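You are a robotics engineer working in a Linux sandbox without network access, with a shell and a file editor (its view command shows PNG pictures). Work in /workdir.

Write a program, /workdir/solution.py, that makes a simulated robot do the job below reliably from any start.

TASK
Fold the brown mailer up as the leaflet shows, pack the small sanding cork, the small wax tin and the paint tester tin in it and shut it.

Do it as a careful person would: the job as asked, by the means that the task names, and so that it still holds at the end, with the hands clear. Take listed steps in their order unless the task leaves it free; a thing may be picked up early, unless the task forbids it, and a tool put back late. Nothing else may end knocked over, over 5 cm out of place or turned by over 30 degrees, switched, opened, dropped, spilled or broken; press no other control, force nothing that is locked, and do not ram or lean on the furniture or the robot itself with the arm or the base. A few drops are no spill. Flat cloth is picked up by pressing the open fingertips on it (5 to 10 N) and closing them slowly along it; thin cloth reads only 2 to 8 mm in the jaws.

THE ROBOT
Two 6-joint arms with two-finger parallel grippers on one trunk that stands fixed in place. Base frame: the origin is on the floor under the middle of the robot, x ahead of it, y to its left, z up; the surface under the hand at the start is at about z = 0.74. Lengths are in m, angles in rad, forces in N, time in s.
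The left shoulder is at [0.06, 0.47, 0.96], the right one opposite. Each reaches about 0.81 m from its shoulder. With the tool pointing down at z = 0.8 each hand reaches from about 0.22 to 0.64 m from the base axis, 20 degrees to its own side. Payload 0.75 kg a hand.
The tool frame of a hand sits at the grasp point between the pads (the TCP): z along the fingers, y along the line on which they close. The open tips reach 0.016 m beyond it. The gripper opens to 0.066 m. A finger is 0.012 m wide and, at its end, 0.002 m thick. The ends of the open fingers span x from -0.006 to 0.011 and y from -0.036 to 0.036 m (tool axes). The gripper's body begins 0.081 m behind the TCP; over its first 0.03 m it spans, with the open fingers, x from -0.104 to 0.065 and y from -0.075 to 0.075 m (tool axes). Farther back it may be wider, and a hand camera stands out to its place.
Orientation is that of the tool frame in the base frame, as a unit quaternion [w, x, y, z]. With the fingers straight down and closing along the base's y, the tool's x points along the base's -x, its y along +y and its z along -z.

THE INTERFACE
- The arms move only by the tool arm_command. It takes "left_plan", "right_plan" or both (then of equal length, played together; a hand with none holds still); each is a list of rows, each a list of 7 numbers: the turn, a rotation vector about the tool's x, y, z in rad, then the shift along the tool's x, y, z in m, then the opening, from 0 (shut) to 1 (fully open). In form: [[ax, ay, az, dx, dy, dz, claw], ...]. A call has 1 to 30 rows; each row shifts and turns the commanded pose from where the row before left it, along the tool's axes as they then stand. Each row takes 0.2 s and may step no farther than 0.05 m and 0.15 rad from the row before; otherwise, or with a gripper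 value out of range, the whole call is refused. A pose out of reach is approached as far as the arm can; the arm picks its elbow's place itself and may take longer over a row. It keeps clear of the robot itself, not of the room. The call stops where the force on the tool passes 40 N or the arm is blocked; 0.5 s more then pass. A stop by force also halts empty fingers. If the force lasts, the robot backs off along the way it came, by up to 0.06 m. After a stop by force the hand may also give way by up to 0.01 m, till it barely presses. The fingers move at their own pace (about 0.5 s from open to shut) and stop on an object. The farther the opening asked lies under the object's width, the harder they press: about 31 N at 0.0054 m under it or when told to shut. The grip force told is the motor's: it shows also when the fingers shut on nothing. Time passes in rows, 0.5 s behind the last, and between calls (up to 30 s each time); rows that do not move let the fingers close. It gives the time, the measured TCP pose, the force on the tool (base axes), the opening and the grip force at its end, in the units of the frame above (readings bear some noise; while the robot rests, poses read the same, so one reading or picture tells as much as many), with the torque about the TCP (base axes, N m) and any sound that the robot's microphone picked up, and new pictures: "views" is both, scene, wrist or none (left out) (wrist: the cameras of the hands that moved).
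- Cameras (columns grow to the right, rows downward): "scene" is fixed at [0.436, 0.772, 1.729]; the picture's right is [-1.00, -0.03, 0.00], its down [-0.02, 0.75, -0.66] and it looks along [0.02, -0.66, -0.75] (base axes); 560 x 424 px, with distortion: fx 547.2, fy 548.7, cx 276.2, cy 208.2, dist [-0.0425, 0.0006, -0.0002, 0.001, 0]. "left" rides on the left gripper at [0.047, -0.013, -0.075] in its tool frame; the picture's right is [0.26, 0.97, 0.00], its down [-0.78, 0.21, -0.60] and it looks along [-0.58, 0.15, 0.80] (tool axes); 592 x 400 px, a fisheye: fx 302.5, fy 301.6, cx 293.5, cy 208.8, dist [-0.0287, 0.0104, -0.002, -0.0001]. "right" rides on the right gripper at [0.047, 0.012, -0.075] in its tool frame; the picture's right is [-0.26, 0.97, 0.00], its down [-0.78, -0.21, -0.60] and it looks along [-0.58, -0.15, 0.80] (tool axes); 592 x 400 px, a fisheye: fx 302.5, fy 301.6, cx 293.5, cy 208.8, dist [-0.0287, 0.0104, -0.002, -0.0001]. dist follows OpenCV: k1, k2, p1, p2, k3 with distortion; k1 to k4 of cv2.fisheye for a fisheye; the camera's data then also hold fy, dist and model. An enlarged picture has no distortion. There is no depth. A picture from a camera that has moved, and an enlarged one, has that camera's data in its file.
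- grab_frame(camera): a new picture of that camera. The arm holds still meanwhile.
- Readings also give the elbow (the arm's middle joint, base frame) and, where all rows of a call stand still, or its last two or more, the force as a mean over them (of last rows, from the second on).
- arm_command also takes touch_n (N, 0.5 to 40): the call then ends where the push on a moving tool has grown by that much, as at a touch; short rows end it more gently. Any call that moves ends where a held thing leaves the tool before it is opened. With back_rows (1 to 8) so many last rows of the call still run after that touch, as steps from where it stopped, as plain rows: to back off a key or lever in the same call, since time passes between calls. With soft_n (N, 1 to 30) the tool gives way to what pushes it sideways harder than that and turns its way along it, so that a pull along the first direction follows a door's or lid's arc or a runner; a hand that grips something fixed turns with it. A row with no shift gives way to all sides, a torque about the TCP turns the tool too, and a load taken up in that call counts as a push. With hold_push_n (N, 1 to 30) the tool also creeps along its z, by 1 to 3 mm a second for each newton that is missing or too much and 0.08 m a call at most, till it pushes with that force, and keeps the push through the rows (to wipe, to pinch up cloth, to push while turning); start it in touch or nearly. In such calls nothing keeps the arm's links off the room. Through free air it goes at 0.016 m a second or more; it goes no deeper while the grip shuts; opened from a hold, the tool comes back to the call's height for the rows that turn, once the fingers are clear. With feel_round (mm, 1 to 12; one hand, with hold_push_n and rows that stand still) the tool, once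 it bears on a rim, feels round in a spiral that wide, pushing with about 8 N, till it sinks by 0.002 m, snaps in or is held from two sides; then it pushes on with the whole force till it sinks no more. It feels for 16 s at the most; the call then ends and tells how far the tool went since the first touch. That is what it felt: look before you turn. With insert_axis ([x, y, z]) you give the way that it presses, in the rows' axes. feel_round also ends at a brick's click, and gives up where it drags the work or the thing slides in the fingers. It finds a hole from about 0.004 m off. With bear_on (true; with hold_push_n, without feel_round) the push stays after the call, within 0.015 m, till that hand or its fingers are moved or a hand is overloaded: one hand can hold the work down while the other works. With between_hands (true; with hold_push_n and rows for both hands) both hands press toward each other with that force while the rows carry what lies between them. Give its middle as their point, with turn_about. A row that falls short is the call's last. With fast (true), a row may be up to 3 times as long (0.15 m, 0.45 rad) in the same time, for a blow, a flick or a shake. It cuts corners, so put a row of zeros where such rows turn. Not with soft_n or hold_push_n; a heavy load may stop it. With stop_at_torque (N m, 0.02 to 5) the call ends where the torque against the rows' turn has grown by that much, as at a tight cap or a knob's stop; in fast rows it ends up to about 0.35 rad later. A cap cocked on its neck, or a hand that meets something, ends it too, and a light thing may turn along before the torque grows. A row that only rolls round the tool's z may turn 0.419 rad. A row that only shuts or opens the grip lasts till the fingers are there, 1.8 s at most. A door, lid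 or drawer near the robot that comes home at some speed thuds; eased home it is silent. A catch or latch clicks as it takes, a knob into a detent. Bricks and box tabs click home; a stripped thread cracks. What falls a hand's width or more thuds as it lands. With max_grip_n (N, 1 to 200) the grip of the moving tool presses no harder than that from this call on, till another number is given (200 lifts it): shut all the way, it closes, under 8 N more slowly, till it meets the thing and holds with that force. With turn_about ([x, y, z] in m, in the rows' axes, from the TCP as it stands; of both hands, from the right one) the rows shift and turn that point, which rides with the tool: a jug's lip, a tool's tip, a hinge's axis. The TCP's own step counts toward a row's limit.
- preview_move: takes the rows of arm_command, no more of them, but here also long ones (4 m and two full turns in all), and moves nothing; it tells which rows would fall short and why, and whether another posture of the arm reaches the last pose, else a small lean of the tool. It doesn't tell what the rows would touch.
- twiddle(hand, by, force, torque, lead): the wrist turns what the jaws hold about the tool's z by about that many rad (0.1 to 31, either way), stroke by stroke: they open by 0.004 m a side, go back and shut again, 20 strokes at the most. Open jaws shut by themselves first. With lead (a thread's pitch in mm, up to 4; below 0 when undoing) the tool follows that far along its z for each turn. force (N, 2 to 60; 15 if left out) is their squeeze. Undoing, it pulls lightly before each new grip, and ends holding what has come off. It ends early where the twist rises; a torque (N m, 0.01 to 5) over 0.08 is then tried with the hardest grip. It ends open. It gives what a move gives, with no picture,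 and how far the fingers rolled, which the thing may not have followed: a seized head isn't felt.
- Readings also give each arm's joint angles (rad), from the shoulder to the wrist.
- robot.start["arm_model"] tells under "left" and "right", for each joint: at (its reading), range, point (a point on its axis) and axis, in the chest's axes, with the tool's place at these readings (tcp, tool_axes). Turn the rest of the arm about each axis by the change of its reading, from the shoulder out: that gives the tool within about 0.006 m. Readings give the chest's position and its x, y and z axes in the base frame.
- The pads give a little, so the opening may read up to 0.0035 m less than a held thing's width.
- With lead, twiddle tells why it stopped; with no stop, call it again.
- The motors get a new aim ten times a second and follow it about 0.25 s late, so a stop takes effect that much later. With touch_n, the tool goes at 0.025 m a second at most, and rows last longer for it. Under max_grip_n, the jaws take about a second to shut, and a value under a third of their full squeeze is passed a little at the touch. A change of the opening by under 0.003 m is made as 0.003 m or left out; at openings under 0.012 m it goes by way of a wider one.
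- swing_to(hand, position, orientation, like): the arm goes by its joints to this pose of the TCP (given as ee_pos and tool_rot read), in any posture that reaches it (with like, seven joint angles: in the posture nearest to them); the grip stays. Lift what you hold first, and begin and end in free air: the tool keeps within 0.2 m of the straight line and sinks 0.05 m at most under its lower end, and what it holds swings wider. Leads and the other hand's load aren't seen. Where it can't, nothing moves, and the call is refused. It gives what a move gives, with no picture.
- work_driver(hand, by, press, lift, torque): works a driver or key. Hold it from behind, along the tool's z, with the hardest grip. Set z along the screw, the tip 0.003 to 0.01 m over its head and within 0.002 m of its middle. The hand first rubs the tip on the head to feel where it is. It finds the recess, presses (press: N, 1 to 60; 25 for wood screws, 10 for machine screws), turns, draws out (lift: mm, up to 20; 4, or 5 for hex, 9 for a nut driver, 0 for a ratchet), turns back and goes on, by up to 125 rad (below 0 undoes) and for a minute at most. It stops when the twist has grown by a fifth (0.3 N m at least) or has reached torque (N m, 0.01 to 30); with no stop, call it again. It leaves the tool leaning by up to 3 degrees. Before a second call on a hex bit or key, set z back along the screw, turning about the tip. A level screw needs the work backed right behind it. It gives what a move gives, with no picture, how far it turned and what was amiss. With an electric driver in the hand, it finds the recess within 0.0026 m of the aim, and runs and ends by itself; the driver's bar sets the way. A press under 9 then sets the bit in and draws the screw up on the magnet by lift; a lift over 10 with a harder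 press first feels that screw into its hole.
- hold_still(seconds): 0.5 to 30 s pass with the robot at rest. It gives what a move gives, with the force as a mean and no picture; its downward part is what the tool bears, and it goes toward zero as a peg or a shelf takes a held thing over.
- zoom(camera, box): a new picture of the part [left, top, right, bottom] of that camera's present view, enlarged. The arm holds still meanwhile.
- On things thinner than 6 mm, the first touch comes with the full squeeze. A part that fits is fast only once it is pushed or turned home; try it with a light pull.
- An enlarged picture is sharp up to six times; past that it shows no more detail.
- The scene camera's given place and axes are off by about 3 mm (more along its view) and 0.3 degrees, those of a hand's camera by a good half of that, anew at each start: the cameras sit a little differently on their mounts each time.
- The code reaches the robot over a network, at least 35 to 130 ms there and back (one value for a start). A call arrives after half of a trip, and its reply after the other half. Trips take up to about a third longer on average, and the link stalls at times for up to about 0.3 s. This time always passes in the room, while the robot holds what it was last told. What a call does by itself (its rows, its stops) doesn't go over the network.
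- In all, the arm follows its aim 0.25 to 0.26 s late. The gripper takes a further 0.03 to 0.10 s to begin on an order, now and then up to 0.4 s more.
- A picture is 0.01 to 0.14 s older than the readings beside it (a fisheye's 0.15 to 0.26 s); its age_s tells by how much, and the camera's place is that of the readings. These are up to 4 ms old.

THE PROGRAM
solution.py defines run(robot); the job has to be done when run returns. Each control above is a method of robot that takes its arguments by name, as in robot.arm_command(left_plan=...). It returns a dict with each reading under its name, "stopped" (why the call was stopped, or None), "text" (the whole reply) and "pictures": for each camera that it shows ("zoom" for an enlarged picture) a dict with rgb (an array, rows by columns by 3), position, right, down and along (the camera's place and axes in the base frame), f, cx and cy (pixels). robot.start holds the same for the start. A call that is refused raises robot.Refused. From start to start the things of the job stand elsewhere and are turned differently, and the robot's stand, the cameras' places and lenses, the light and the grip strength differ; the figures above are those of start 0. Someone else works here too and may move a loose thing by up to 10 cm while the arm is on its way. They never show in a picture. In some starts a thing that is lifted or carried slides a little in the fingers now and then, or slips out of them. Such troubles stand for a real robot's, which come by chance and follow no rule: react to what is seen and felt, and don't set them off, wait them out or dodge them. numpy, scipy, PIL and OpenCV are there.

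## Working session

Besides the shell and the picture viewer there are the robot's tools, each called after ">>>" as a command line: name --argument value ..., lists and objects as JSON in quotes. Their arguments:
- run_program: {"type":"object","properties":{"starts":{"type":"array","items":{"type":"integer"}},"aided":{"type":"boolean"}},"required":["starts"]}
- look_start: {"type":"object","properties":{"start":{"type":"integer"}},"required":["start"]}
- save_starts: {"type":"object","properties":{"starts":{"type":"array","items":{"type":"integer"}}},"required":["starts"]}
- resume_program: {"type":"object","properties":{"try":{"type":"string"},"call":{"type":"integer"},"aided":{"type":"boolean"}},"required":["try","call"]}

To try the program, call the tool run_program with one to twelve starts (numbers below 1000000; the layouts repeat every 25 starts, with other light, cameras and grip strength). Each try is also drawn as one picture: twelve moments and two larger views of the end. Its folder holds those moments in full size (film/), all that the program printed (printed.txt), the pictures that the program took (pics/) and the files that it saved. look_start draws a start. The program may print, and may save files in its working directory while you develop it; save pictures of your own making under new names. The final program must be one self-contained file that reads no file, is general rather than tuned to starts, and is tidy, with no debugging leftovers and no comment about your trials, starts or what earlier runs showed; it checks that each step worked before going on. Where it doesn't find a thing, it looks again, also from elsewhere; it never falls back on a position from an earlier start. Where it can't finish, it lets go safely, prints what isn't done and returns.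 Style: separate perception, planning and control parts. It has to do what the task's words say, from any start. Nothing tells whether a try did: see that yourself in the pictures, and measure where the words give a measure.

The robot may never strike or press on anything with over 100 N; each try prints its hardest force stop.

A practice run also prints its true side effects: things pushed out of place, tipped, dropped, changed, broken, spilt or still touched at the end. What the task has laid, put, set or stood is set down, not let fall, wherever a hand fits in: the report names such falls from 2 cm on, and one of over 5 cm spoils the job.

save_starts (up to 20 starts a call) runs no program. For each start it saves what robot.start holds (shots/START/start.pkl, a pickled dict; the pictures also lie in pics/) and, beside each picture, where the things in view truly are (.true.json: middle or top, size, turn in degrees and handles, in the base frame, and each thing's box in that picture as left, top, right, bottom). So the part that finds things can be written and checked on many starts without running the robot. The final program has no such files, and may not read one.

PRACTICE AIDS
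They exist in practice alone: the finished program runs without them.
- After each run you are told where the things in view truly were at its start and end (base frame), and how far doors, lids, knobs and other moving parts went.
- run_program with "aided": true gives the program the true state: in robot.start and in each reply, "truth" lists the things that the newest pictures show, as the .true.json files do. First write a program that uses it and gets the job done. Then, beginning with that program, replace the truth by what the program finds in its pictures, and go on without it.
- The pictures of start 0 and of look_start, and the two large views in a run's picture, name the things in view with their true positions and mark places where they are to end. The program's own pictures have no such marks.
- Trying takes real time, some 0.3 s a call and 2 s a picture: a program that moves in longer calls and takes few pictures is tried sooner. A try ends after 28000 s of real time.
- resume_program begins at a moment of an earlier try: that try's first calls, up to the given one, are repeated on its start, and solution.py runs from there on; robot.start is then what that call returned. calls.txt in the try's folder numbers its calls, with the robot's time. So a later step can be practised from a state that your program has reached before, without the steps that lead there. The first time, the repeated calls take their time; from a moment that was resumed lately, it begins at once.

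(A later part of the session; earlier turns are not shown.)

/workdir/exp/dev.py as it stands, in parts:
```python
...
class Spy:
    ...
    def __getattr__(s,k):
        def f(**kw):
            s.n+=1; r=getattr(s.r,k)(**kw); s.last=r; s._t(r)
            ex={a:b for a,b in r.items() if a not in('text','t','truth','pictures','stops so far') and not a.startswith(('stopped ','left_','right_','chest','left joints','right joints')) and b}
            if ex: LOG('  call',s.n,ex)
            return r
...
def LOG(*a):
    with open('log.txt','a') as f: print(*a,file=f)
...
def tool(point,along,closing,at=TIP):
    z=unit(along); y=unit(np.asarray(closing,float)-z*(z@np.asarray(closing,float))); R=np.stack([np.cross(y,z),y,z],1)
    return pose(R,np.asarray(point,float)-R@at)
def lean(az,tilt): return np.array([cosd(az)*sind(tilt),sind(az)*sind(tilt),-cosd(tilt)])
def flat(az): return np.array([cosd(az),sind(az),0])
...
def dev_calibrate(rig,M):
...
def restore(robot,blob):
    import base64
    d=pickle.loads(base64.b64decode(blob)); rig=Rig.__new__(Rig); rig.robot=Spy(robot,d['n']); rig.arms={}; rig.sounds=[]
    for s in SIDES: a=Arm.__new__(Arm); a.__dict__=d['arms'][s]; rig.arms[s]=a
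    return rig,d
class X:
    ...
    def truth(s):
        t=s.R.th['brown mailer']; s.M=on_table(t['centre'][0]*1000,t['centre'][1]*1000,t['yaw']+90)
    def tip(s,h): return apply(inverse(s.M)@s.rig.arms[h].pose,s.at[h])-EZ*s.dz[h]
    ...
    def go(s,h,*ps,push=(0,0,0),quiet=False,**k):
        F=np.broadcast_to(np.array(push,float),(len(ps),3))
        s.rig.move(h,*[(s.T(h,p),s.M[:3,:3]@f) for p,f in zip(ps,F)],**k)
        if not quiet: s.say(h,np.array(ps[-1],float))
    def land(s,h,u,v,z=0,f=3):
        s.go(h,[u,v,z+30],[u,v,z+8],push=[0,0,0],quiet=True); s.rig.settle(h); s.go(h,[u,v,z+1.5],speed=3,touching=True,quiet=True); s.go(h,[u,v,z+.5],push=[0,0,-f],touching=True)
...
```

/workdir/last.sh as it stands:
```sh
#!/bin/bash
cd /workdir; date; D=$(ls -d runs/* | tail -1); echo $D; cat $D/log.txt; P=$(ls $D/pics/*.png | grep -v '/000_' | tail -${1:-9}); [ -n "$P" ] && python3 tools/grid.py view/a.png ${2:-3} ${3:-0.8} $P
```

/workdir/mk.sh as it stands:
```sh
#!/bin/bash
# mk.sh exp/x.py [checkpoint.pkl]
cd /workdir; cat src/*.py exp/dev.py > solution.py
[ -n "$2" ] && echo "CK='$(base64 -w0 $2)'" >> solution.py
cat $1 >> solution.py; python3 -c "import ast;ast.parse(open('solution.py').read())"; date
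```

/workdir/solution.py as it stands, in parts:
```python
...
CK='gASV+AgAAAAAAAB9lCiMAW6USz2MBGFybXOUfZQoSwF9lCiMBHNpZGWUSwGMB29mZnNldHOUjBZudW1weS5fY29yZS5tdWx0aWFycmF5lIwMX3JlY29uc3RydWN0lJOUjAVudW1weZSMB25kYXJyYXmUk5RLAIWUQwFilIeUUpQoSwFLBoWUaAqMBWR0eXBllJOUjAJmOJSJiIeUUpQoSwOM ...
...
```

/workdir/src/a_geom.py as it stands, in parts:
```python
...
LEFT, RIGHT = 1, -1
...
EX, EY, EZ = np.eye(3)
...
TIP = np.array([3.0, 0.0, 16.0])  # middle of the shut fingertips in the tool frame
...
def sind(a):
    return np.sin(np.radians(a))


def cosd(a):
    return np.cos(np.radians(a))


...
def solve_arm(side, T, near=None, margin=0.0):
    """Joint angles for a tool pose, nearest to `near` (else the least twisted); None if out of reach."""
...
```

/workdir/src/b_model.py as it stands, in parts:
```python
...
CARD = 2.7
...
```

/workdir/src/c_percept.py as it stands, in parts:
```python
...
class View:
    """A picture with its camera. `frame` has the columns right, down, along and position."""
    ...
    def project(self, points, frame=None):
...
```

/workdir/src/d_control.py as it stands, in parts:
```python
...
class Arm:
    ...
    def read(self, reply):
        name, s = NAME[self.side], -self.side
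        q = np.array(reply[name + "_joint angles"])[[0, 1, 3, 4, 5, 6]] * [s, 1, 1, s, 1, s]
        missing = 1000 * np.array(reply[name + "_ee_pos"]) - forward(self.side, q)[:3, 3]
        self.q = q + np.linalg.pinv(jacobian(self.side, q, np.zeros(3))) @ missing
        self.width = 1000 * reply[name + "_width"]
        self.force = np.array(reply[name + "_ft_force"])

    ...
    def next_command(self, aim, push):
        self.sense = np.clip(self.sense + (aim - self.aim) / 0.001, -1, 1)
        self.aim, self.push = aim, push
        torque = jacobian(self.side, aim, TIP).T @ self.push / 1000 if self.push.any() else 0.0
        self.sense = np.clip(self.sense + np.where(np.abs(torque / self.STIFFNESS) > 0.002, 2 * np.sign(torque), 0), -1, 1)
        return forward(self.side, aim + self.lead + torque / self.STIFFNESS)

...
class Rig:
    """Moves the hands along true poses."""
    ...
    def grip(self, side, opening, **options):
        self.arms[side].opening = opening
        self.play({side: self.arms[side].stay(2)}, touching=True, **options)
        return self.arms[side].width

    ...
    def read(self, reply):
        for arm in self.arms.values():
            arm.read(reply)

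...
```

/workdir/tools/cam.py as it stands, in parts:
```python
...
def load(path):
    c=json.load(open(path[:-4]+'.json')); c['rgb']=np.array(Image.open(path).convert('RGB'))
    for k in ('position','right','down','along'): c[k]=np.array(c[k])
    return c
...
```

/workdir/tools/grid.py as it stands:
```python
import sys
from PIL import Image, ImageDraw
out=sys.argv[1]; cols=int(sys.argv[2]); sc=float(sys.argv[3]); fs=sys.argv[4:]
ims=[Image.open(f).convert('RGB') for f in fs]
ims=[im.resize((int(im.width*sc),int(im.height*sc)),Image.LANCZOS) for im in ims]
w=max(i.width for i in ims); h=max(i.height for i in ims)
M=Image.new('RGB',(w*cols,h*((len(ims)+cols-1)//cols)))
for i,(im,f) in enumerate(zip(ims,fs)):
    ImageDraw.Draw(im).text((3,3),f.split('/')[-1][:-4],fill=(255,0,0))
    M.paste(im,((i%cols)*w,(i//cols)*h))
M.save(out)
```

```bash
cd /workdir
python3 - <<'EOF'
import re
s=open('src/d_control.py').read()
s=s.replace("        self.sense = np.clip(self.sense + np.where(np.abs(torque / self.STIFFNESS) > 0.002, 2 * np.sign(torque), 0), -1, 1)\n","")
open('src/d_control.py','w').write(s)
EOF
cat > exp/e7.py <<'EOF'
def run(robot):
    rig,d=restore(robot,CK); R=rig.robot; x=X(rig,d['M'])
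    x.truth(); x.dz={LEFT:1.4,RIGHT:2.4}
    x.at[RIGHT]=TIP+[0,-31,0]; U=78; N=4
    arc=lambda a,r:[U,-85-r*cosd(a),z+r*sind(a)]
    x.o[RIGHT]=(lean(90,40),flat(90))
    x.land(RIGHT,U,-138,0,1); z=x.tip(RIGHT)[2]
    x.go(RIGHT,[U,-133,z],push=[0,N,-1],touching=True,speed=2); r=-x.tip(RIGHT)[1]-85
    for aa in ((3,6,10,15,20),(25,30,35,40),(45,50,55,60)):
        x.go(RIGHT,*[arc(a,r) for a in aa],push=[[0,N*cosd(a),-N*sind(a)] for a in aa],touching=True,speed=5)
    x.go(RIGHT,arc(60,r+12))
    x.go(RIGHT,arc(30,r+20),[U,-150,8])
    rig.grip(RIGHT,0); x.at[RIGHT]=TIP
    x.go(RIGHT,[U,-140,4]); 
    z=1.35
    def sweep(a,b,r=30): x.go(RIGHT,*[arc(a,r) for a in np.linspace(a,b,8)],speed=12,touching=True)
    x.go(RIGHT,[U,-120,4],[U,-105,15])
    sweep(40,130); sweep(130,30)
    LOG('again'); sweep(40,130); sweep(130,30)
    LOG('hold'); sweep(40,130); R.hold_still(seconds=20); sweep(130,30)
    LOG('flat'); sweep(40,165); x.go(RIGHT,[U,-55,4],push=[0,0,-10],touching=True); sweep(165,30)
    LOG('flat near crease'); sweep(40,165); x.go(RIGHT,[U,-70,9],[U,-78,7],touching=True);  x.go(RIGHT,[U,-79,4],push=[0,0,-20],touching=True); R.hold_still(seconds=3); x.go(RIGHT,[U,-90,20],[U,-110,30]);
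    x.go(RIGHT,[U,-110,70]); x.o[RIGHT]=(lean(90,0),flat(0)); x.go(RIGHT,[U,-100,70],[U,-60,70],[U,-60,36])
    for a in (85,70,50,30):
        sweep(120,a,40); sweep(a,120,40)
EOF
./mk.sh exp/e7.py runs/012_start19/ck_ear.pkl
```

```text
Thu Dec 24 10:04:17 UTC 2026
```

>>> resume_program --try "012_start19" --call 61 --aided true

```text
start 19: the program ran to its end; ended at 167 s after 38 calls; force stops 1, the hardest at 40 N; side effects: wm box is still touched; picture: runs/015_start19/film.png
truly, at the start (base frame, m): brown mailer middle [0.297, -0.059, 0.741], turned -90.0 degrees; small sanding cork middle [0.324, 0.331, 0.749], turned 111.0 degrees; brown mailer inside top [0.301, -0.059, 0.743], turned -90.0 degrees; small wax tin middle [0.401, 0.208, 0.75], turned 74.0 degrees; paint tester tin middle [0.493, 0.274, 0.753], turned -133.0 degrees; brown mailer back wall middle [0.38, -0.059, 0.741], turned to -0.0 degrees (shut 90.0, open 0.0); brown mailer left back ear middle [0.378, 0.05, 0.741], turned to 0.0 degrees (shut 90.0, open 0.0); brown mailer left outer wall middle [0.296, 0.058, 0.741], turned to -0.0 degrees (shut 90.0, open 0.0); brown mailer left wall top middle [0.296, 0.091, 0.741], turned to 0.0 degrees (shut 90.0, open 0.0); brown mailer lid middle [0.461, -0.059, 0.741], turned to -0.0 degrees (shut 90.0, open 0.0); brown mailer left lid wing middle [0.461, 0.04, 0.741], turned to 0.0 degrees (shut 90.0, open 0.0); brown mailer front wall middle [0.214, -0.059, 0.741], turned to -0.0 degrees (shut 90.0, open 0.0); brown mailer left inner wall middle [0.296, 0.123, 0.741], turned to 0.0 degrees (shut 90.0, open 0.0); brown mailer left front ear middle [0.215, 0.049, 0.741], turned to -0.0 degrees (shut 90.0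, open 0.0); brown mailer right back ear middle [0.378, -0.167, 0.741], turned to 0.0 degrees (shut 90.0, open 0.0); brown mailer right outer wall middle [0.297, -0.177, 0.741], turned to -0.0 degrees (shut 90.0, open 0.0)
truly, at the end (base frame, m): brown mailer middle [0.301, -0.064, 0.741], turned -89.0 degrees; small sanding cork middle [0.324, 0.331, 0.749], turned 111.0 degrees; brown mailer inside top [0.305, -0.064, 0.743], turned -89.0 degrees; small wax tin middle [0.401, 0.208, 0.75], turned 74.0 degrees; paint tester tin middle [0.493, 0.274, 0.753], turned -133.0 degrees; brown mailer back wall middle [0.384, -0.063, 0.742], turned to 0.0 degrees (shut 90.0, open 0.0); brown mailer right back ear middle [0.385, -0.171, 0.742], turned to 0.0 degrees (shut 90.0, open 0.0); brown mailer left outer wall middle [0.299, 0.053, 0.742], turned to 0.1 degrees (shut 90.0, open 0.0); brown mailer left back ear middle [0.381, 0.046, 0.742], turned to 0.0 degrees (shut 90.0, open 0.0); brown mailer right lid wing middle [0.468, -0.159, 0.742], turned to 0.1 degrees (shut 90.0, open 0.0); brown mailer right outer wall middle [0.303, -0.182, 0.742], turned to 0.1 degrees (shut 90.0, open 0.0); brown mailer front wall middle [0.218, -0.066, 0.742], turned to 0.0 degrees (shut 90.0, open 0.0); brown mailer lid middle [0.466, -0.061, 0.742], turned to 0.0 degrees (shut 90.0, open 0.0); brown mailer right wall top middle [0.304, -0.214, 0.742], turned to -0.0 degrees (shut 90.0, open 0.0); brown mailer left front ear middle [0.217, 0.042, 0.742], turned to 0.0 degrees (shut 90.0, open 0.0); brown mailer right inner wall middle [0.305, -0.246, 0.742], turned to -0.0 degrees (shut 90.0, open 0.0)
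truly, parts that move: brown mailer back wall turns from 90 (shut) to 0 (open) degrees: -0 at the start, -0 to 0.1 on the way, 0 at the end; brown mailer left back ear turns from 90 (shut) to 0 (open) degrees: 0 at the start, 0 to 0.1 on the way, 0 at the end; brown mailer left outer wall turns from 90 (shut) to 0 (open) degrees: -0 at the start, -0 to 0.1 on the way, 0.1 at the end; brown mailer left wall top turns from 90 (shut) to 0 (open) degrees: 0 at the start, 0 to 0 on the way, -0 at the end; brown mailer lid turns from 90 (shut) to 0 (open) degrees: -0 at the start, -0 to -0 on the way, 0 at the end; brown mailer left lid wing turns from 90 (shut) to 0 (open) degrees: 0 at the start, 0 to 0 on the way, 0 at the end; brown mailer front wall turns from 90 (shut) to 0 (open) degrees: -0 at the start, -0 to 0.1 on the way, 0 at the end; brown mailer left inner wall turns from 90 (shut) to 0 (open) degrees: 0 at the start, 0 to 0 on the way, 0 at the end
```

```bash
cd /workdir && ./last.sh 2 2 1
```

```text
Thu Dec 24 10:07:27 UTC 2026
runs/015_start19
65 19 r [  78.  -138.     0.5] -> [  78.1 -138.     0.5] F [-2.  -1.6  4.3]  box [0.301, -0.064, 0.741] -89.0 0
66 21 r [  78.  -133.     0.5] -> [  79.7 -133.9    0.4] F [-5.7 -8.4  5.8]  
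67 24 r [  78.  -130.9   17.2] -> [  71.3 -122.5   16.4] F [ 0.3  0.2 -6.9]  
68 26 r [  78.  -122.4   31.9] -> [  70.7 -116.7   29.9] F [ 0.   0.4 -5.7]  
69 28 r [  78.  -109.4   42.8] -> [  72.2 -108.1   38.5] F [ 1.1  0.2 -5.6]  
70 29 r [  78.  -115.4   53.2] -> [  79.3 -115.6   52.2] F [ 5.8  4.1 -5.4]  
71 32 r [  78. -150.    8.] -> [  75.9 -148.7    8.8] F [ 1.2 -0.1  2.7]  
73 35 r [  78. -140.    4.] -> [  78.3 -140.     4.2] F [0.4 0.1 2.9]  
74 37 r [  78. -105.   15.] -> [  77.2 -104.9   15.2] F [ 1.6  0.3 -4.9]  
75 40 r [ 78.  -65.7  24.3] -> [ 79.1 -66.5  23.4] F [-4.5 -3.4  4. ]  
76 44 r [  78.  -111.    16.3] -> [  78.7 -111.1   16.1] F [0.7 1.7 2.7]  
again
77 47 r [ 78.  -65.7  24.3] -> [ 78.9 -67.1  23.1] F [-3.5 -2.7  3.4]  
78 50 r [  78.  -111.    16.3] -> [  77.9 -111.3   16. ] F [1.9 0.2 3.3]  
hold
79 54 r [ 78.  -65.7  24.3] -> [ 78.9 -66.   23.8] F [-4.2 -2.2  4.1]  
81 80 r [  78.  -111.    16.3] -> [  78.  -110.5   16. ] F [0.2 0.7 3.4]  
flat
82 83 r [ 78.  -56.    9.1] -> [ 78.7 -56.6   9. ] F [-5.1 -3.2  4.4]  
83 85 r [ 78. -55.   4.] -> [ 78.1 -58.4   2.3] F [-6.7 -7.  17.8]  
84 88 r [  78.  -111.    16.3] -> [  77.9 -110.9   16. ] F [1.  0.4 3.3]  
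flat near crease
85 92 r [ 78.  -56.    9.1] -> [ 78.7 -57.3   8.6] F [-4.4 -3.3  5.4]  
86 94 r [ 78. -78.   7.] -> [ 80.4 -78.2   7.5] F [ 5.1  3.8 -5.9]  
87 95 r [ 78. -79.   4.] -> [ 75.7 -82.6   2.5] F [-0.2  1.9 22.4]  
89 103 r [  78. -110.   30.] -> [  79.9 -110.8   29.5] F [ 5.5  3.1 -6.6]  
90 104 r [  78. -110.   70.] -> [  77.4 -110.5   70.2] F [ 0.   1.4 -6.5]  
  call 91 {'stopped': 'stopped in row 19 (right hand): the force on the tool passed its limit at 40 N (the readings are from after the stop) (hand on the other arm); the commanded pose is now the measured one'}
91 112 r [ 78. -60.  36.] -> [ 90.3 -55.4  63.6] F [3.7 3.7 1.3]  
92 116 r [ 78.  -88.5  41.2] -> [ 79.1 -87.5  40.9] F [ 7.4  7.2 -3.2]  
93 121 r [ 78. -65.  36.] -> [ 80.9 -64.8  35.9] F [-6.7 -7.1  1.6]  
94 124 r [ 78.  -98.7  38.9] -> [ 80.5 -97.8  39.2] F [ 7.3  6.5 -4.3]  
95 127 r [ 78. -65.  36.] -> [ 81.7 -64.9  36.1] F [-6.2 -5.1  1.8]  
96 131 r [  78.  -110.7   32. ] -> [  81.1 -110.6   32.9] F [ 7.4  6.5 -4.7]  
97 135 r [ 78. -65.  36.] -> [ 81.  -65.8  36.1] F [-6.2 -6.1  1.6]  
98 138 r [  78.  -119.6   21.3] -> [  79.2 -119.2   20.3] F [-0.9  0.4  2.6]  
99 142 r [ 78. -65.  36.] -> [ 81.9 -64.9  35.6] F [-6.1 -5.4  1.1]  ls: cannot access 'runs/015_start19/pics/*.png': No such file or directory
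```

```bash
cd /workdir && cat >> exp/dev.py <<'EOF'
_STATES={}
def _hook():
    import copy
    p=Rig.play
    def play(s,*a,**k):
        r=p(s,*a,**k); _STATES[s.robot.n]=copy.deepcopy({h:a.__dict__ for h,a in s.arms.items()}); pickle.dump(_STATES,open('states.pkl','wb')); return r
    Rig.play=play
_hook()
EOF
cat > exp/e7.py <<'EOF'
def run(robot):
    rig,d=restore(robot,CK); R=rig.robot; x=X(rig,d['M'])
    x.truth(); x.dz={LEFT:1.4,RIGHT:2.4}
    x.at[RIGHT]=TIP+[0,-30,0]; U=78; N=6
    arc=lambda a,r:[U,-85-r*cosd(a),z+r*sind(a)]
    x.o[RIGHT]=(lean(90,12),flat(90))
    for i in range(5):
        x.truth(); x.land(RIGHT,U,-138,0,2); z=x.tip(RIGHT)[2]
        x.go(RIGHT,[U,-133,z],push=[0,N,-2],touching=True,speed=2); r=-x.tip(RIGHT)[1]-85
        for aa in ((3,6,10),(15,20),(25,30,35,40)):
            x.go(RIGHT,*[arc(a,r) for a in aa],push=[[0,N*cosd(a),-N*sind(a)] for a in aa],touching=True,speed=5)
        x.go(RIGHT,arc(40,r+12))
        if R.th['right back ear']['now']>5: break
    x.o[RIGHT]=(lean(90,40),flat(90))
    x.go(RIGHT,arc(30,r+20),[U,-150,8])
    rig.grip(RIGHT,0); x.at[RIGHT]=TIP
    x.go(RIGHT,[U,-140,4]); 
    z=1.35
    def sweep(a,b,r=30): x.go(RIGHT,*[arc(a,r) for a in np.linspace(a,b,8)],speed=12,touching=True)
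    x.go(RIGHT,[U,-125,5],[U,-110,17])
    sweep(40,130); sweep(130,30)
    LOG('again'); sweep(40,130); sweep(130,30)
    LOG('hold'); sweep(40,130); R.hold_still(seconds=20); sweep(130,30)
    LOG('flat'); sweep(40,165); x.go(RIGHT,[U,-55,5],push=[0,0,-10],touching=True); sweep(165,30)
    LOG('flat near crease'); sweep(40,165); x.go(RIGHT,[U,-70,9],[U,-78,7],touching=True);  x.go(RIGHT,[U,-79,4],push=[0,0,-15],touching=True); R.hold_still(seconds=3); x.go(RIGHT,[U,-90,20],[U,-110,30]);
    x.go(RIGHT,[U,-110,70]); x.o[RIGHT]=(lean(90,15),flat(90)); x.go(RIGHT,[U,-100,70],[U,-68,70],[U,-68,38])
    for a in (80,65,45,25,4):
        sweep(115,a,40); sweep(a,115,40)
EOF
./mk.sh exp/e7.py runs/012_start19/ck_ear.pkl
```

```text
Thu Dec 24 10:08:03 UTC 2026
```

>>> resume_program --try "012_start19" --call 61 --aided true

```text
start 19: the program ran to its end; ended at 168 s after 39 calls; force stops 0; side effects: wm box is still touched; picture: runs/016_start19/film.png
truly, at the start (base frame, m): brown mailer middle [0.297, -0.059, 0.741], turned -90.0 degrees; small sanding cork middle [0.324, 0.331, 0.749], turned 111.0 degrees; brown mailer inside top [0.301, -0.059, 0.743], turned -90.0 degrees; small wax tin middle [0.401, 0.208, 0.75], turned 74.0 degrees; paint tester tin middle [0.493, 0.274, 0.753], turned -133.0 degrees; brown mailer back wall middle [0.38, -0.059, 0.741], turned to -0.0 degrees (shut 90.0, open 0.0); brown mailer left back ear middle [0.378, 0.05, 0.741], turned to 0.0 degrees (shut 90.0, open 0.0); brown mailer left outer wall middle [0.296, 0.058, 0.741], turned to -0.0 degrees (shut 90.0, open 0.0); brown mailer left wall top middle [0.296, 0.091, 0.741], turned to 0.0 degrees (shut 90.0, open 0.0); brown mailer lid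 middle [0.461, -0.059, 0.741], turned to -0.0 degrees (shut 90.0, open 0.0); brown mailer left lid wing middle [0.461, 0.04, 0.741], turned to 0.0 degrees (shut 90.0, open 0.0); brown mailer front wall middle [0.214, -0.059, 0.741], turned to -0.0 degrees (shut 90.0, open 0.0); brown mailer left inner wall middle [0.296, 0.123, 0.741], turned to 0.0 degrees (shut 90.0, open 0.0); brown mailer left front ear middle [0.215, 0.049, 0.741], turned to -0.0 degrees (shut 90.0, open 0.0); brown mailer right back ear middle [0.378, -0.167, 0.741], turned to 0.0 degrees (shut 90.0, open 0.0); brown mailer right outer wall middle [0.297, -0.177, 0.741], turned to -0.0 degrees (shut 90.0, open 0.0)
truly, at the end (base frame, m): brown mailer middle [0.306, -0.063, 0.741], turned -85.0 degrees; small sanding cork middle [0.324, 0.331, 0.749], turned 111.0 degrees; brown mailer inside top [0.31, -0.063, 0.743], turned -85.0 degrees; small wax tin middle [0.401, 0.208, 0.75], turned 74.0 degrees; paint tester tin middle [0.493, 0.274, 0.753], turned -133.0 degrees; brown mailer right back ear middle [0.393, -0.137, 0.765], turned to 100.7 degrees (shut 90.0, open 0.0); brown mailer back wall middle [0.388, -0.056, 0.742], turned to 0.1 degrees (shut 90.0, open 0.0); brown mailer right outer wall middle [0.315, -0.18, 0.741], turned to 0.0 degrees (shut 90.0, open 0.0); brown mailer right lid wing middle [0.478, -0.147, 0.742], turned to 0.0 degrees (shut 90.0, open 0.0); brown mailer left outer wall middle [0.296, 0.054, 0.742], turned to 0.1 degrees (shut 90.0, open 0.0); brown mailer left back ear middle [0.378, 0.052, 0.742], turned to 0.1 degrees (shut 90.0, open 0.0); brown mailer right wall top middle [0.318, -0.212, 0.742], turned to 1.3 degrees (shut 90.0, open 0.0); brown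 mailer front wall middle [0.223, -0.07, 0.742], turned to 0.1 degrees (shut 90.0, open 0.0); brown mailer right inner wall middle [0.32, -0.244, 0.742], turned to -0.0 degrees (shut 90.0, open 0.0); brown mailer lid middle [0.469, -0.05, 0.742], turned to -0.0 degrees (shut 90.0, open 0.0); brown mailer left front ear middle [0.215, 0.038, 0.742], turned to 0.0 degrees (shut 90.0, open 0.0)
truly, parts that move: brown mailer back wall turns from 90 (shut) to 0 (open) degrees: -0 at the start, -0 to 0.1 on the way, 0.1 at the end; brown mailer left back ear turns from 90 (shut) to 0 (open) degrees: 0 at the start, 0 to 0.1 on the way, 0.1 at the end; brown mailer left outer wall turns from 90 (shut) to 0 (open) degrees: -0 at the start, -0 to 0.2 on the way, 0.1 at the end; brown mailer left wall top turns from 90 (shut) to 0 (open) degrees: 0 at the start, 0 to 0 on the way, -0 at the end; brown mailer lid turns from 90 (shut) to 0 (open) degrees: -0 at the start, -0 to -0 on the way, -0 at the end; brown mailer left lid wing turns from 90 (shut) to 0 (open) degrees: 0 at the start, 0 to 0 on the way, 0 at the end; brown mailer front wall turns from 90 (shut) to 0 (open) degrees: -0 at the start, -0 to 0.1 on the way, 0.1 at the end; brown mailer left inner wall turns from 90 (shut) to 0 (open) degrees: 0 at the start, 0 to 0 on the way, 0 at the end
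```

```bash
cd /workdir && ./last.sh 2 2 1
```

```text
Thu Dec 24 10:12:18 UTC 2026
runs/016_start19
64 23 r [  78.  -138.     0.5] -> [  78.2 -139.    -0.1] F [-5.6 -4.3  4.6]  box [0.301, -0.064, 0.741] -89.0 0
65 25 r [  78.  -133.    -0.1] -> [  77.5 -131.6    0.3] F [ -7.3 -14.8   4.2]  
66 28 r [  78.  -130.9    8. ] -> [  78.8 -130.6    6.3] F [ 1.1 -8.6 -5.7] right back ear=7 box [0.301, -0.064, 0.741] -88.0 0
67 30 r [  78.  -128.8   15.9] -> [  78.9 -128.8   15.2] F [-0.3 -7.8 -5.5] right back ear=18 box [0.302, -0.064, 0.741] -88.0 0
68 33 r [  78.  -120.7   29.9] -> [  74.2 -113.7   27.9] F [-0.1 -2.7 -7.3] right back ear=7 box [0.301, -0.064, 0.741] -88.0 0
69 34 r [  78.  -129.9   37.6] -> [  82.6 -128.8   38.9] F [ 7.   5.2 -5. ] right back ear=7 
70 38 r [  78. -150.    8.] -> [  74.5 -147.6    8.6] F [ 1.1 -0.   2.3] right back ear=7 
72 43 r [  78. -140.    4.] -> [  78.2 -140.3    3.2] F [1.  0.5 3.6] right back ear=7 
73 46 r [  78. -110.   17.] -> [  90.2 -123.7   17.3] F [ -2.1 -10.   -2.1] right back ear=25 box [0.305, -0.063, 0.741] -86.0 0
74 51 r [ 78.  -65.7  24.3] -> [ 74.1 -59.2  26.1] F [-4.  -4.   4.4] right back ear=130 box [0.305, -0.063, 0.741] -85.0 0
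75 55 r [  78.  -111.    16.3] -> [  71.3 -103.5   17. ] F [1.  1.2 2.4] right back ear=66 
again
76 59 r [ 78.  -65.7  24.3] -> [ 73.8 -58.4  25.5] F [-4.  -4.4  4.2] right back ear=132 
77 63 r [  78.  -111.    16.3] -> [  71.4 -104.3   16.1] F [1.2 0.9 3. ] right back ear=69 
hold
78 68 r [ 78.  -65.7  24.3] -> [ 74.4 -58.7  26.6] F [-3.6 -4.4  3.7] right back ear=130 
80 110 r [  78.  -111.    16.3] -> [  72.6 -103.2   17.3] F [1.7 0.6 2.9] right back ear=79 
flat
81 114 r [ 78.  -56.    9.1] -> [ 74.1 -47.4  11.3] F [-3.9 -4.   4.9] right back ear=164 
82 116 r [ 78. -55.   5.] -> [ 73.3 -47.7   6.3] F [-3.7 -5.4 15.9] right back ear=172 
83 120 r [  78.  -111.    16.3] -> [  72.  -104.    17.3] F [0.4 1.4 2.3] right back ear=90 
flat near crease
84 126 r [ 78.  -56.    9.1] -> [ 73.5 -47.5  11.6] F [-5.1 -3.6  4.5] right back ear=164 
85 128 r [ 78. -78.   7.] -> [ 71.9 -69.   10.2] F [ 4.6  3.2 -5.1] right back ear=142 
86 131 r [ 78. -79.   4.] -> [ 68.8 -74.1   3. ] F [ 2.3  3.1 16. ] right back ear=172 
88 142 r [  78. -110.   30.] -> [  73.3 -103.4   31.4] F [ 5.6  2.8 -6.6] right back ear=101 
89 145 r [  78. -110.   70.] -> [  80.3 -108.8   71.6] F [ 0.3  0.7 -6.4] right back ear=101 
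90 151 r [ 78. -68.  38.] -> [ 89.3 -62.5  64.7] F [ -8.5 -11.3  30.8] right back ear=101 
91 158 r [ 78.  -91.9  40.7] -> [ 79.5 -77.5  61.4] F [ 3.   5.2 16.8] right back ear=101 
92 163 r [ 78.  -68.1  37.6] -> [ 99.7 -68.3  60.1] F [-10.2 -18.5  30.6] right back ear=101 
93 168 r [  78.  -101.9   37.6] -> [  74.3 -101.6   39.4] F [2.7 2.3 0.2] right back ear=101 
94 174 r [ 78.  -68.1  37.6] -> [ 82.6 -76.   28.7] F [ -5.  -11.    3.9] right back ear=101 
95 180 r [  78.  -113.3   29.6] -> [  69.7 -115.7   18.8] F [1.3 0.7 3.7] right back ear=101 
96 185 r [ 78.  -68.1  37.6] -> [ 82.2 -76.5  29. ] F [ -5.  -10.8   3.8] right back ear=101 
97 190 r [  78.  -121.3   18.3] -> [  68.4 -123.     7.1] F [0.7 0.2 3.5] right back ear=101 
98 195 r [ 78.  -68.1  37.6] -> [ 81.5 -76.6  28.7] F [-5.8 -9.8  2.5] right back ear=101 
99 199 r [  78.  -124.9    4.1] -> [  69.3 -125.     2.2] F [-4.6 -3.4 26.6] right back ear=101 right wall top=1 box [0.306, -0.063, 0.742] -85.0 0
100 203 r [ 78.  -68.1  37.6] -> [ 82.6 -76.6  28.9] F [ -5.  -11.4   3. ] right back ear=101 right wall top=1 box [0.306, -0.063, 0.741] -85.0 0ls: cannot access 'runs/016_start19/pics/*.png': No such file or directory
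```

```bash
cd /workdir
cat > tools/top.py <<'EOF'
import sys,pickle,json,glob
exec(''.join(open(f).read() for f in sorted(glob.glob('/workdir/src/*.py'))))
ims=[]
for n in map(int,sys.argv[2:]):
    s=pickle.load(open(f'/workdir/shots/{n}/start.pkl','rb')); v=View(s['pictures']['scene'])
    S=3.2
    xs=np.arange(900,-50,-S); ys=np.arange(600,-600,-S)
    P=np.stack([*np.meshgrid(xs,ys,indexing='ij'),np.full((len(xs),len(ys)),740.)],-1)
    p=v.project(P).astype(np.float32); im=cv2.remap(v.rgb[...,::-1].copy(),p[...,0],p[...,1],cv2.INTER_LINEAR)
    for x in range(0,901,100):
        for y in range(-600,601,100): cv2.circle(im,(int((600-y)/S),int((900-x)/S)),2 if (x,y) in((0,0),(300,0),(600,0)) else 1,(0,0,255),-1)
    cv2.putText(im,str(n),(3,18),0,.6,(0,255,255),2); ims.append(im)
while len(ims)%5: ims.append(ims[0]*0)
cv2.imwrite(sys.argv[1],np.vstack([np.hstack(ims[i:i+5]) for i in range(0,len(ims),5)]))
EOF
python3 tools/top.py view/a.png $(seq 0 24)
```

```text
(no output)
```

View /workdir/view/a.png

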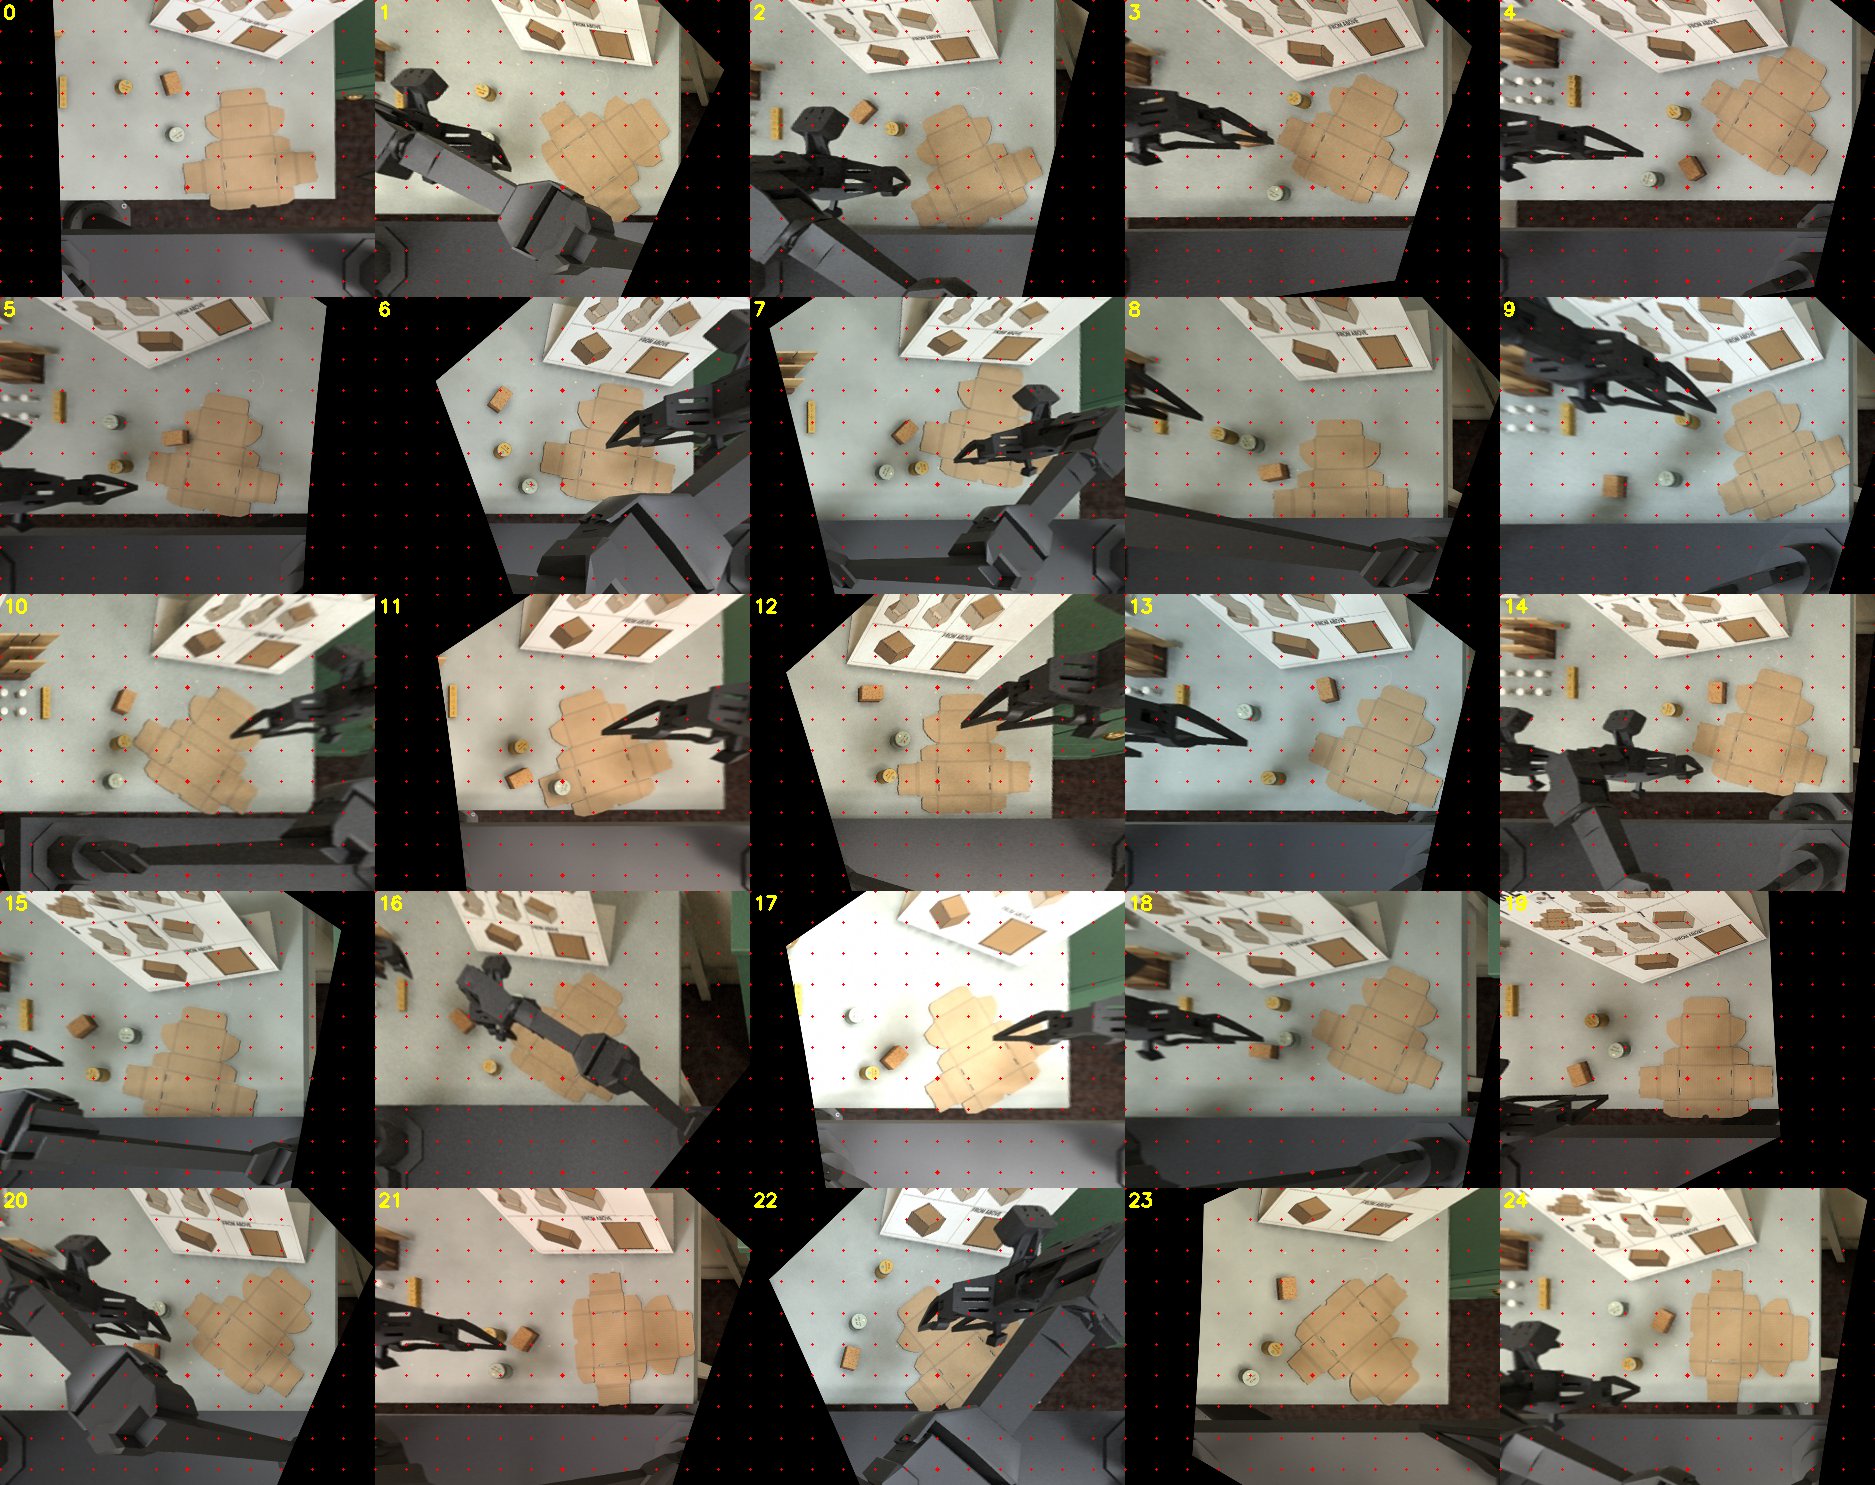

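```bash
cd /workdir
cat > exp/e8.py <<'EOF'
def edge_lift(x,h,E,az,r,mode,tilt,N,speed,top,names):
    rig=x.rig; R=x.R; n=flat(az); E=np.array([*E,0.]); x.truth()
    if mode=='pad':
        best=min(((abs(solve_arm(h,x.M@tool(E,lean(az,tilt),s*n))[5]),s) for s in (1,-1) if solve_arm(h,x.M@tool(E,lean(az,tilt),s*n)) is not None))[1]
        if az!=90: best=1 if az==0 else -1
        x.at[h]=TIP+[0,-20*best,0]; rig.arms[h].opening=40; x.o[h]=(lean(az,tilt),best*n)
    else:
        x.at[h]=TIP+[5.5,0,0]; rig.arms[h].opening=0; x.o[h]=(lean(az,tilt),flat(az-90))
    p=E-n*4; x.go(h,p+EZ*70,quiet=True); x.land(h,p[0],p[1],1 if mode=='pad' else 11*sind(tilt),2); z=x.tip(h)[2]
    x.go(h,E+n*.5+EZ*z,push=N*n-2*EZ,touching=True,speed=2); E=x.tip(h)
    arc=lambda a,rr:E+n*r+rr*(-n*cosd(a)+EZ*sind(a))
    aa=np.linspace(0,top,int(r*np.radians(top)/speed)+2)[1:]
    x.go(h,*[arc(a,r) for a in aa],push=[N*(n*cosd(a)-EZ*sind(a)) for a in aa],touching=True,speed=30)
    a1=[R.th[k]['now'] for k in names]
    x.go(h,arc(top,r+6),arc(top,r+6)+EZ*30,touching=True)
    a2=[R.th[k]['now'] for k in names]; a3=None
    if sum(a2)>1:
        p=E+n*12; x.go(h,p+EZ*50,p+EZ*6,p+EZ*2,p+EZ*2,p+EZ*2,p+EZ*70,push=[[0,0,0],[0,0,0],[0,0,-4],[0,0,-4],[0,0,-4],[0,0,0]],touching=True); a3=[R.th[k]['now'] for k in names]
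    LOG('RESULT',names[0],mode,tilt,N,speed,a1,a2,a3,[R.th[k]['n']-R.n for k in names])
def run(robot):
    R=Spy(robot); rig=Rig(R); x=X(rig,None); x.truth(); rng=np.random.default_rng(int(abs(robot.start['pictures']['scene']['position'][0])*1e4)+int(robot.start['pictures']['scene']['rgb'].sum()))
    dev_calibrate(rig,x.M); x.dz={LEFT:1.5,RIGHT:1.5}
    x.o[LEFT]=(lean(-90,25),flat(180)); rig.arms[LEFT].opening=60
    x.go(LEFT,[0,60,120]); x.land(LEFT,0,45,CARD,3); p=x.tip(LEFT); x.go(LEFT,p+[45,45,0],push=[0,0,-3],speed=10,touching=True)
    p=x.tip(LEFT); x.go(LEFT,p,push=[0,0,-15],touching=True)
    for rep in range(3):
        for E,az,r,top,names in (((0,-207.7),90,57,45,['right inner wall','right wall top','right outer wall']),((-112,-50),0,58,32,['front wall']),((108.6,-102),180,54.6,32,['back wall','right back ear','lid'])):
            tilt=int(rng.choice([6,6,20,40] if az==90 else [6,6,15] if az==0 else [6])); N=int(rng.choice([2,4,8])); speed=int(rng.choice([3,12]))
            try: edge_lift(x,RIGHT,E,az,r,'pad',tilt,N,speed,top,names)
            except Trouble as e: LOG('RESULT',e)
EOF
./mk.sh exp/e8.py
cat > tools/plat.py <<'EOF'
import sys,pickle,json,glob
exec(''.join(open(f).read() for f in sorted(glob.glob('/workdir/src/*.py'))))
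ims=[]
for n in (0,10,19,23):
    s=pickle.load(open(f'/workdir/shots/{n}/start.pkl','rb')); v=View(s['pictures']['scene']); im=cv2.resize(cv2.convertScaleAbs(v.rgb[...,::-1],alpha=1.6),None,fx=1.6,fy=1.6); print(n,v.frame[:3,3])
    for (X,Z,c) in ((160,830,(0,0,255)),(160,890,(0,255,0))):
        for p in v.project(np.array([[X,y,Z] for y in range(-500,501,50)])): cv2.circle(im,tuple((p*1.6).astype(int)),1,c,-1)
    ims.append(im)
cv2.imwrite('view/b.png',np.vstack([np.hstack(ims[:2]),np.hstack(ims[2:])]))
EOF
python3 tools/plat.py
```

```text
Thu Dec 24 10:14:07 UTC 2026
0 [ 436.  772. 1729.]
10 [  48.7 1327.5 1734.1]
19 [ 536.4 -650.7 1425.7]
23 [ 467.1  694.6 1342.9]
```

View /workdir/view/b.png

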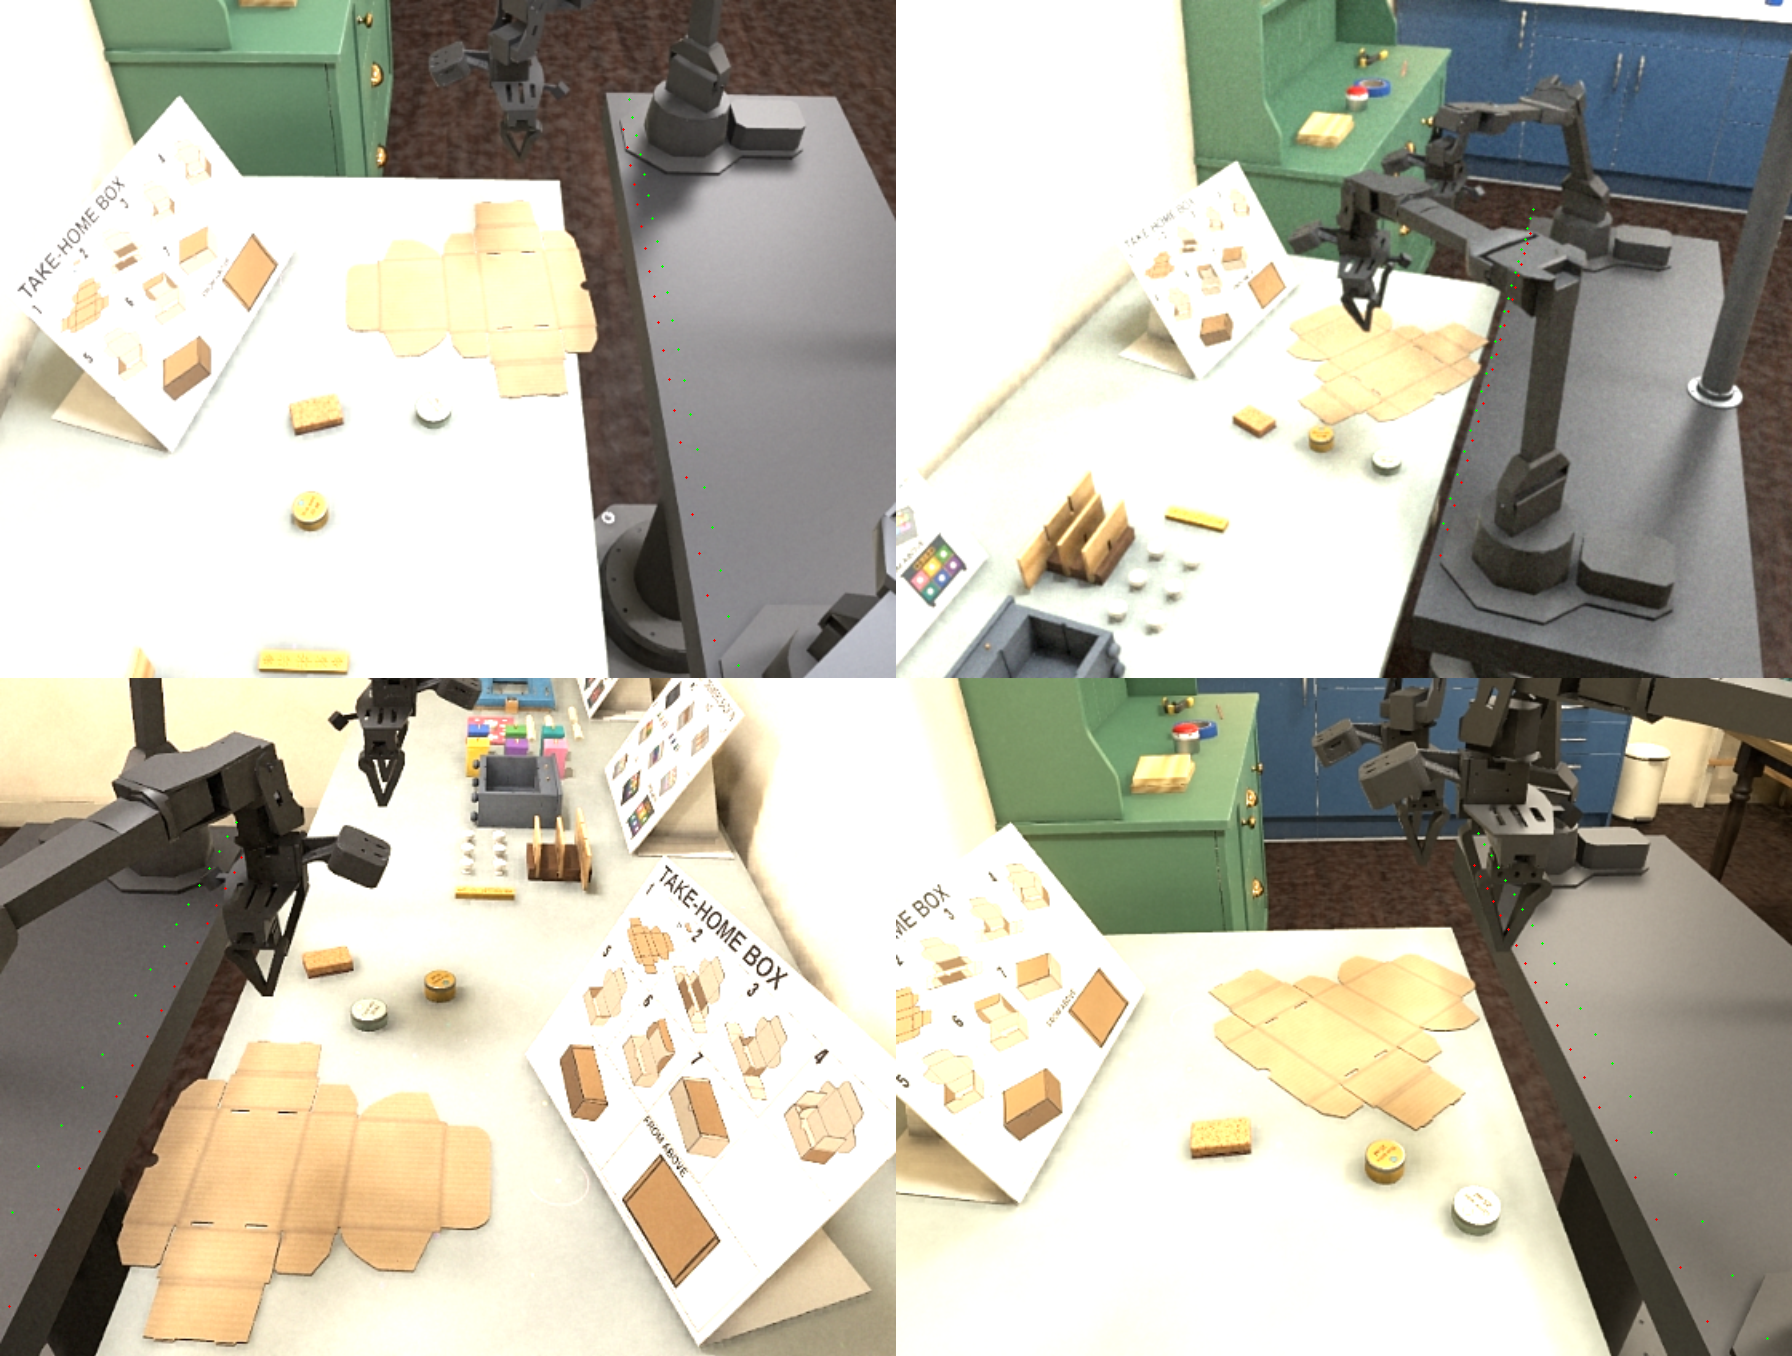

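```bash
cd /workdir
sed -i 's/p+\[45,45,0\]/p+[64,10,0]/; s/-20\*best/-30*best/; s/opening=40/opening=60/; s/\[6,6,15\] if az==0/[6] if az==0/' exp/e8.py && ./mk.sh exp/e8.py
```

```text
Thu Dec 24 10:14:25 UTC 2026
```

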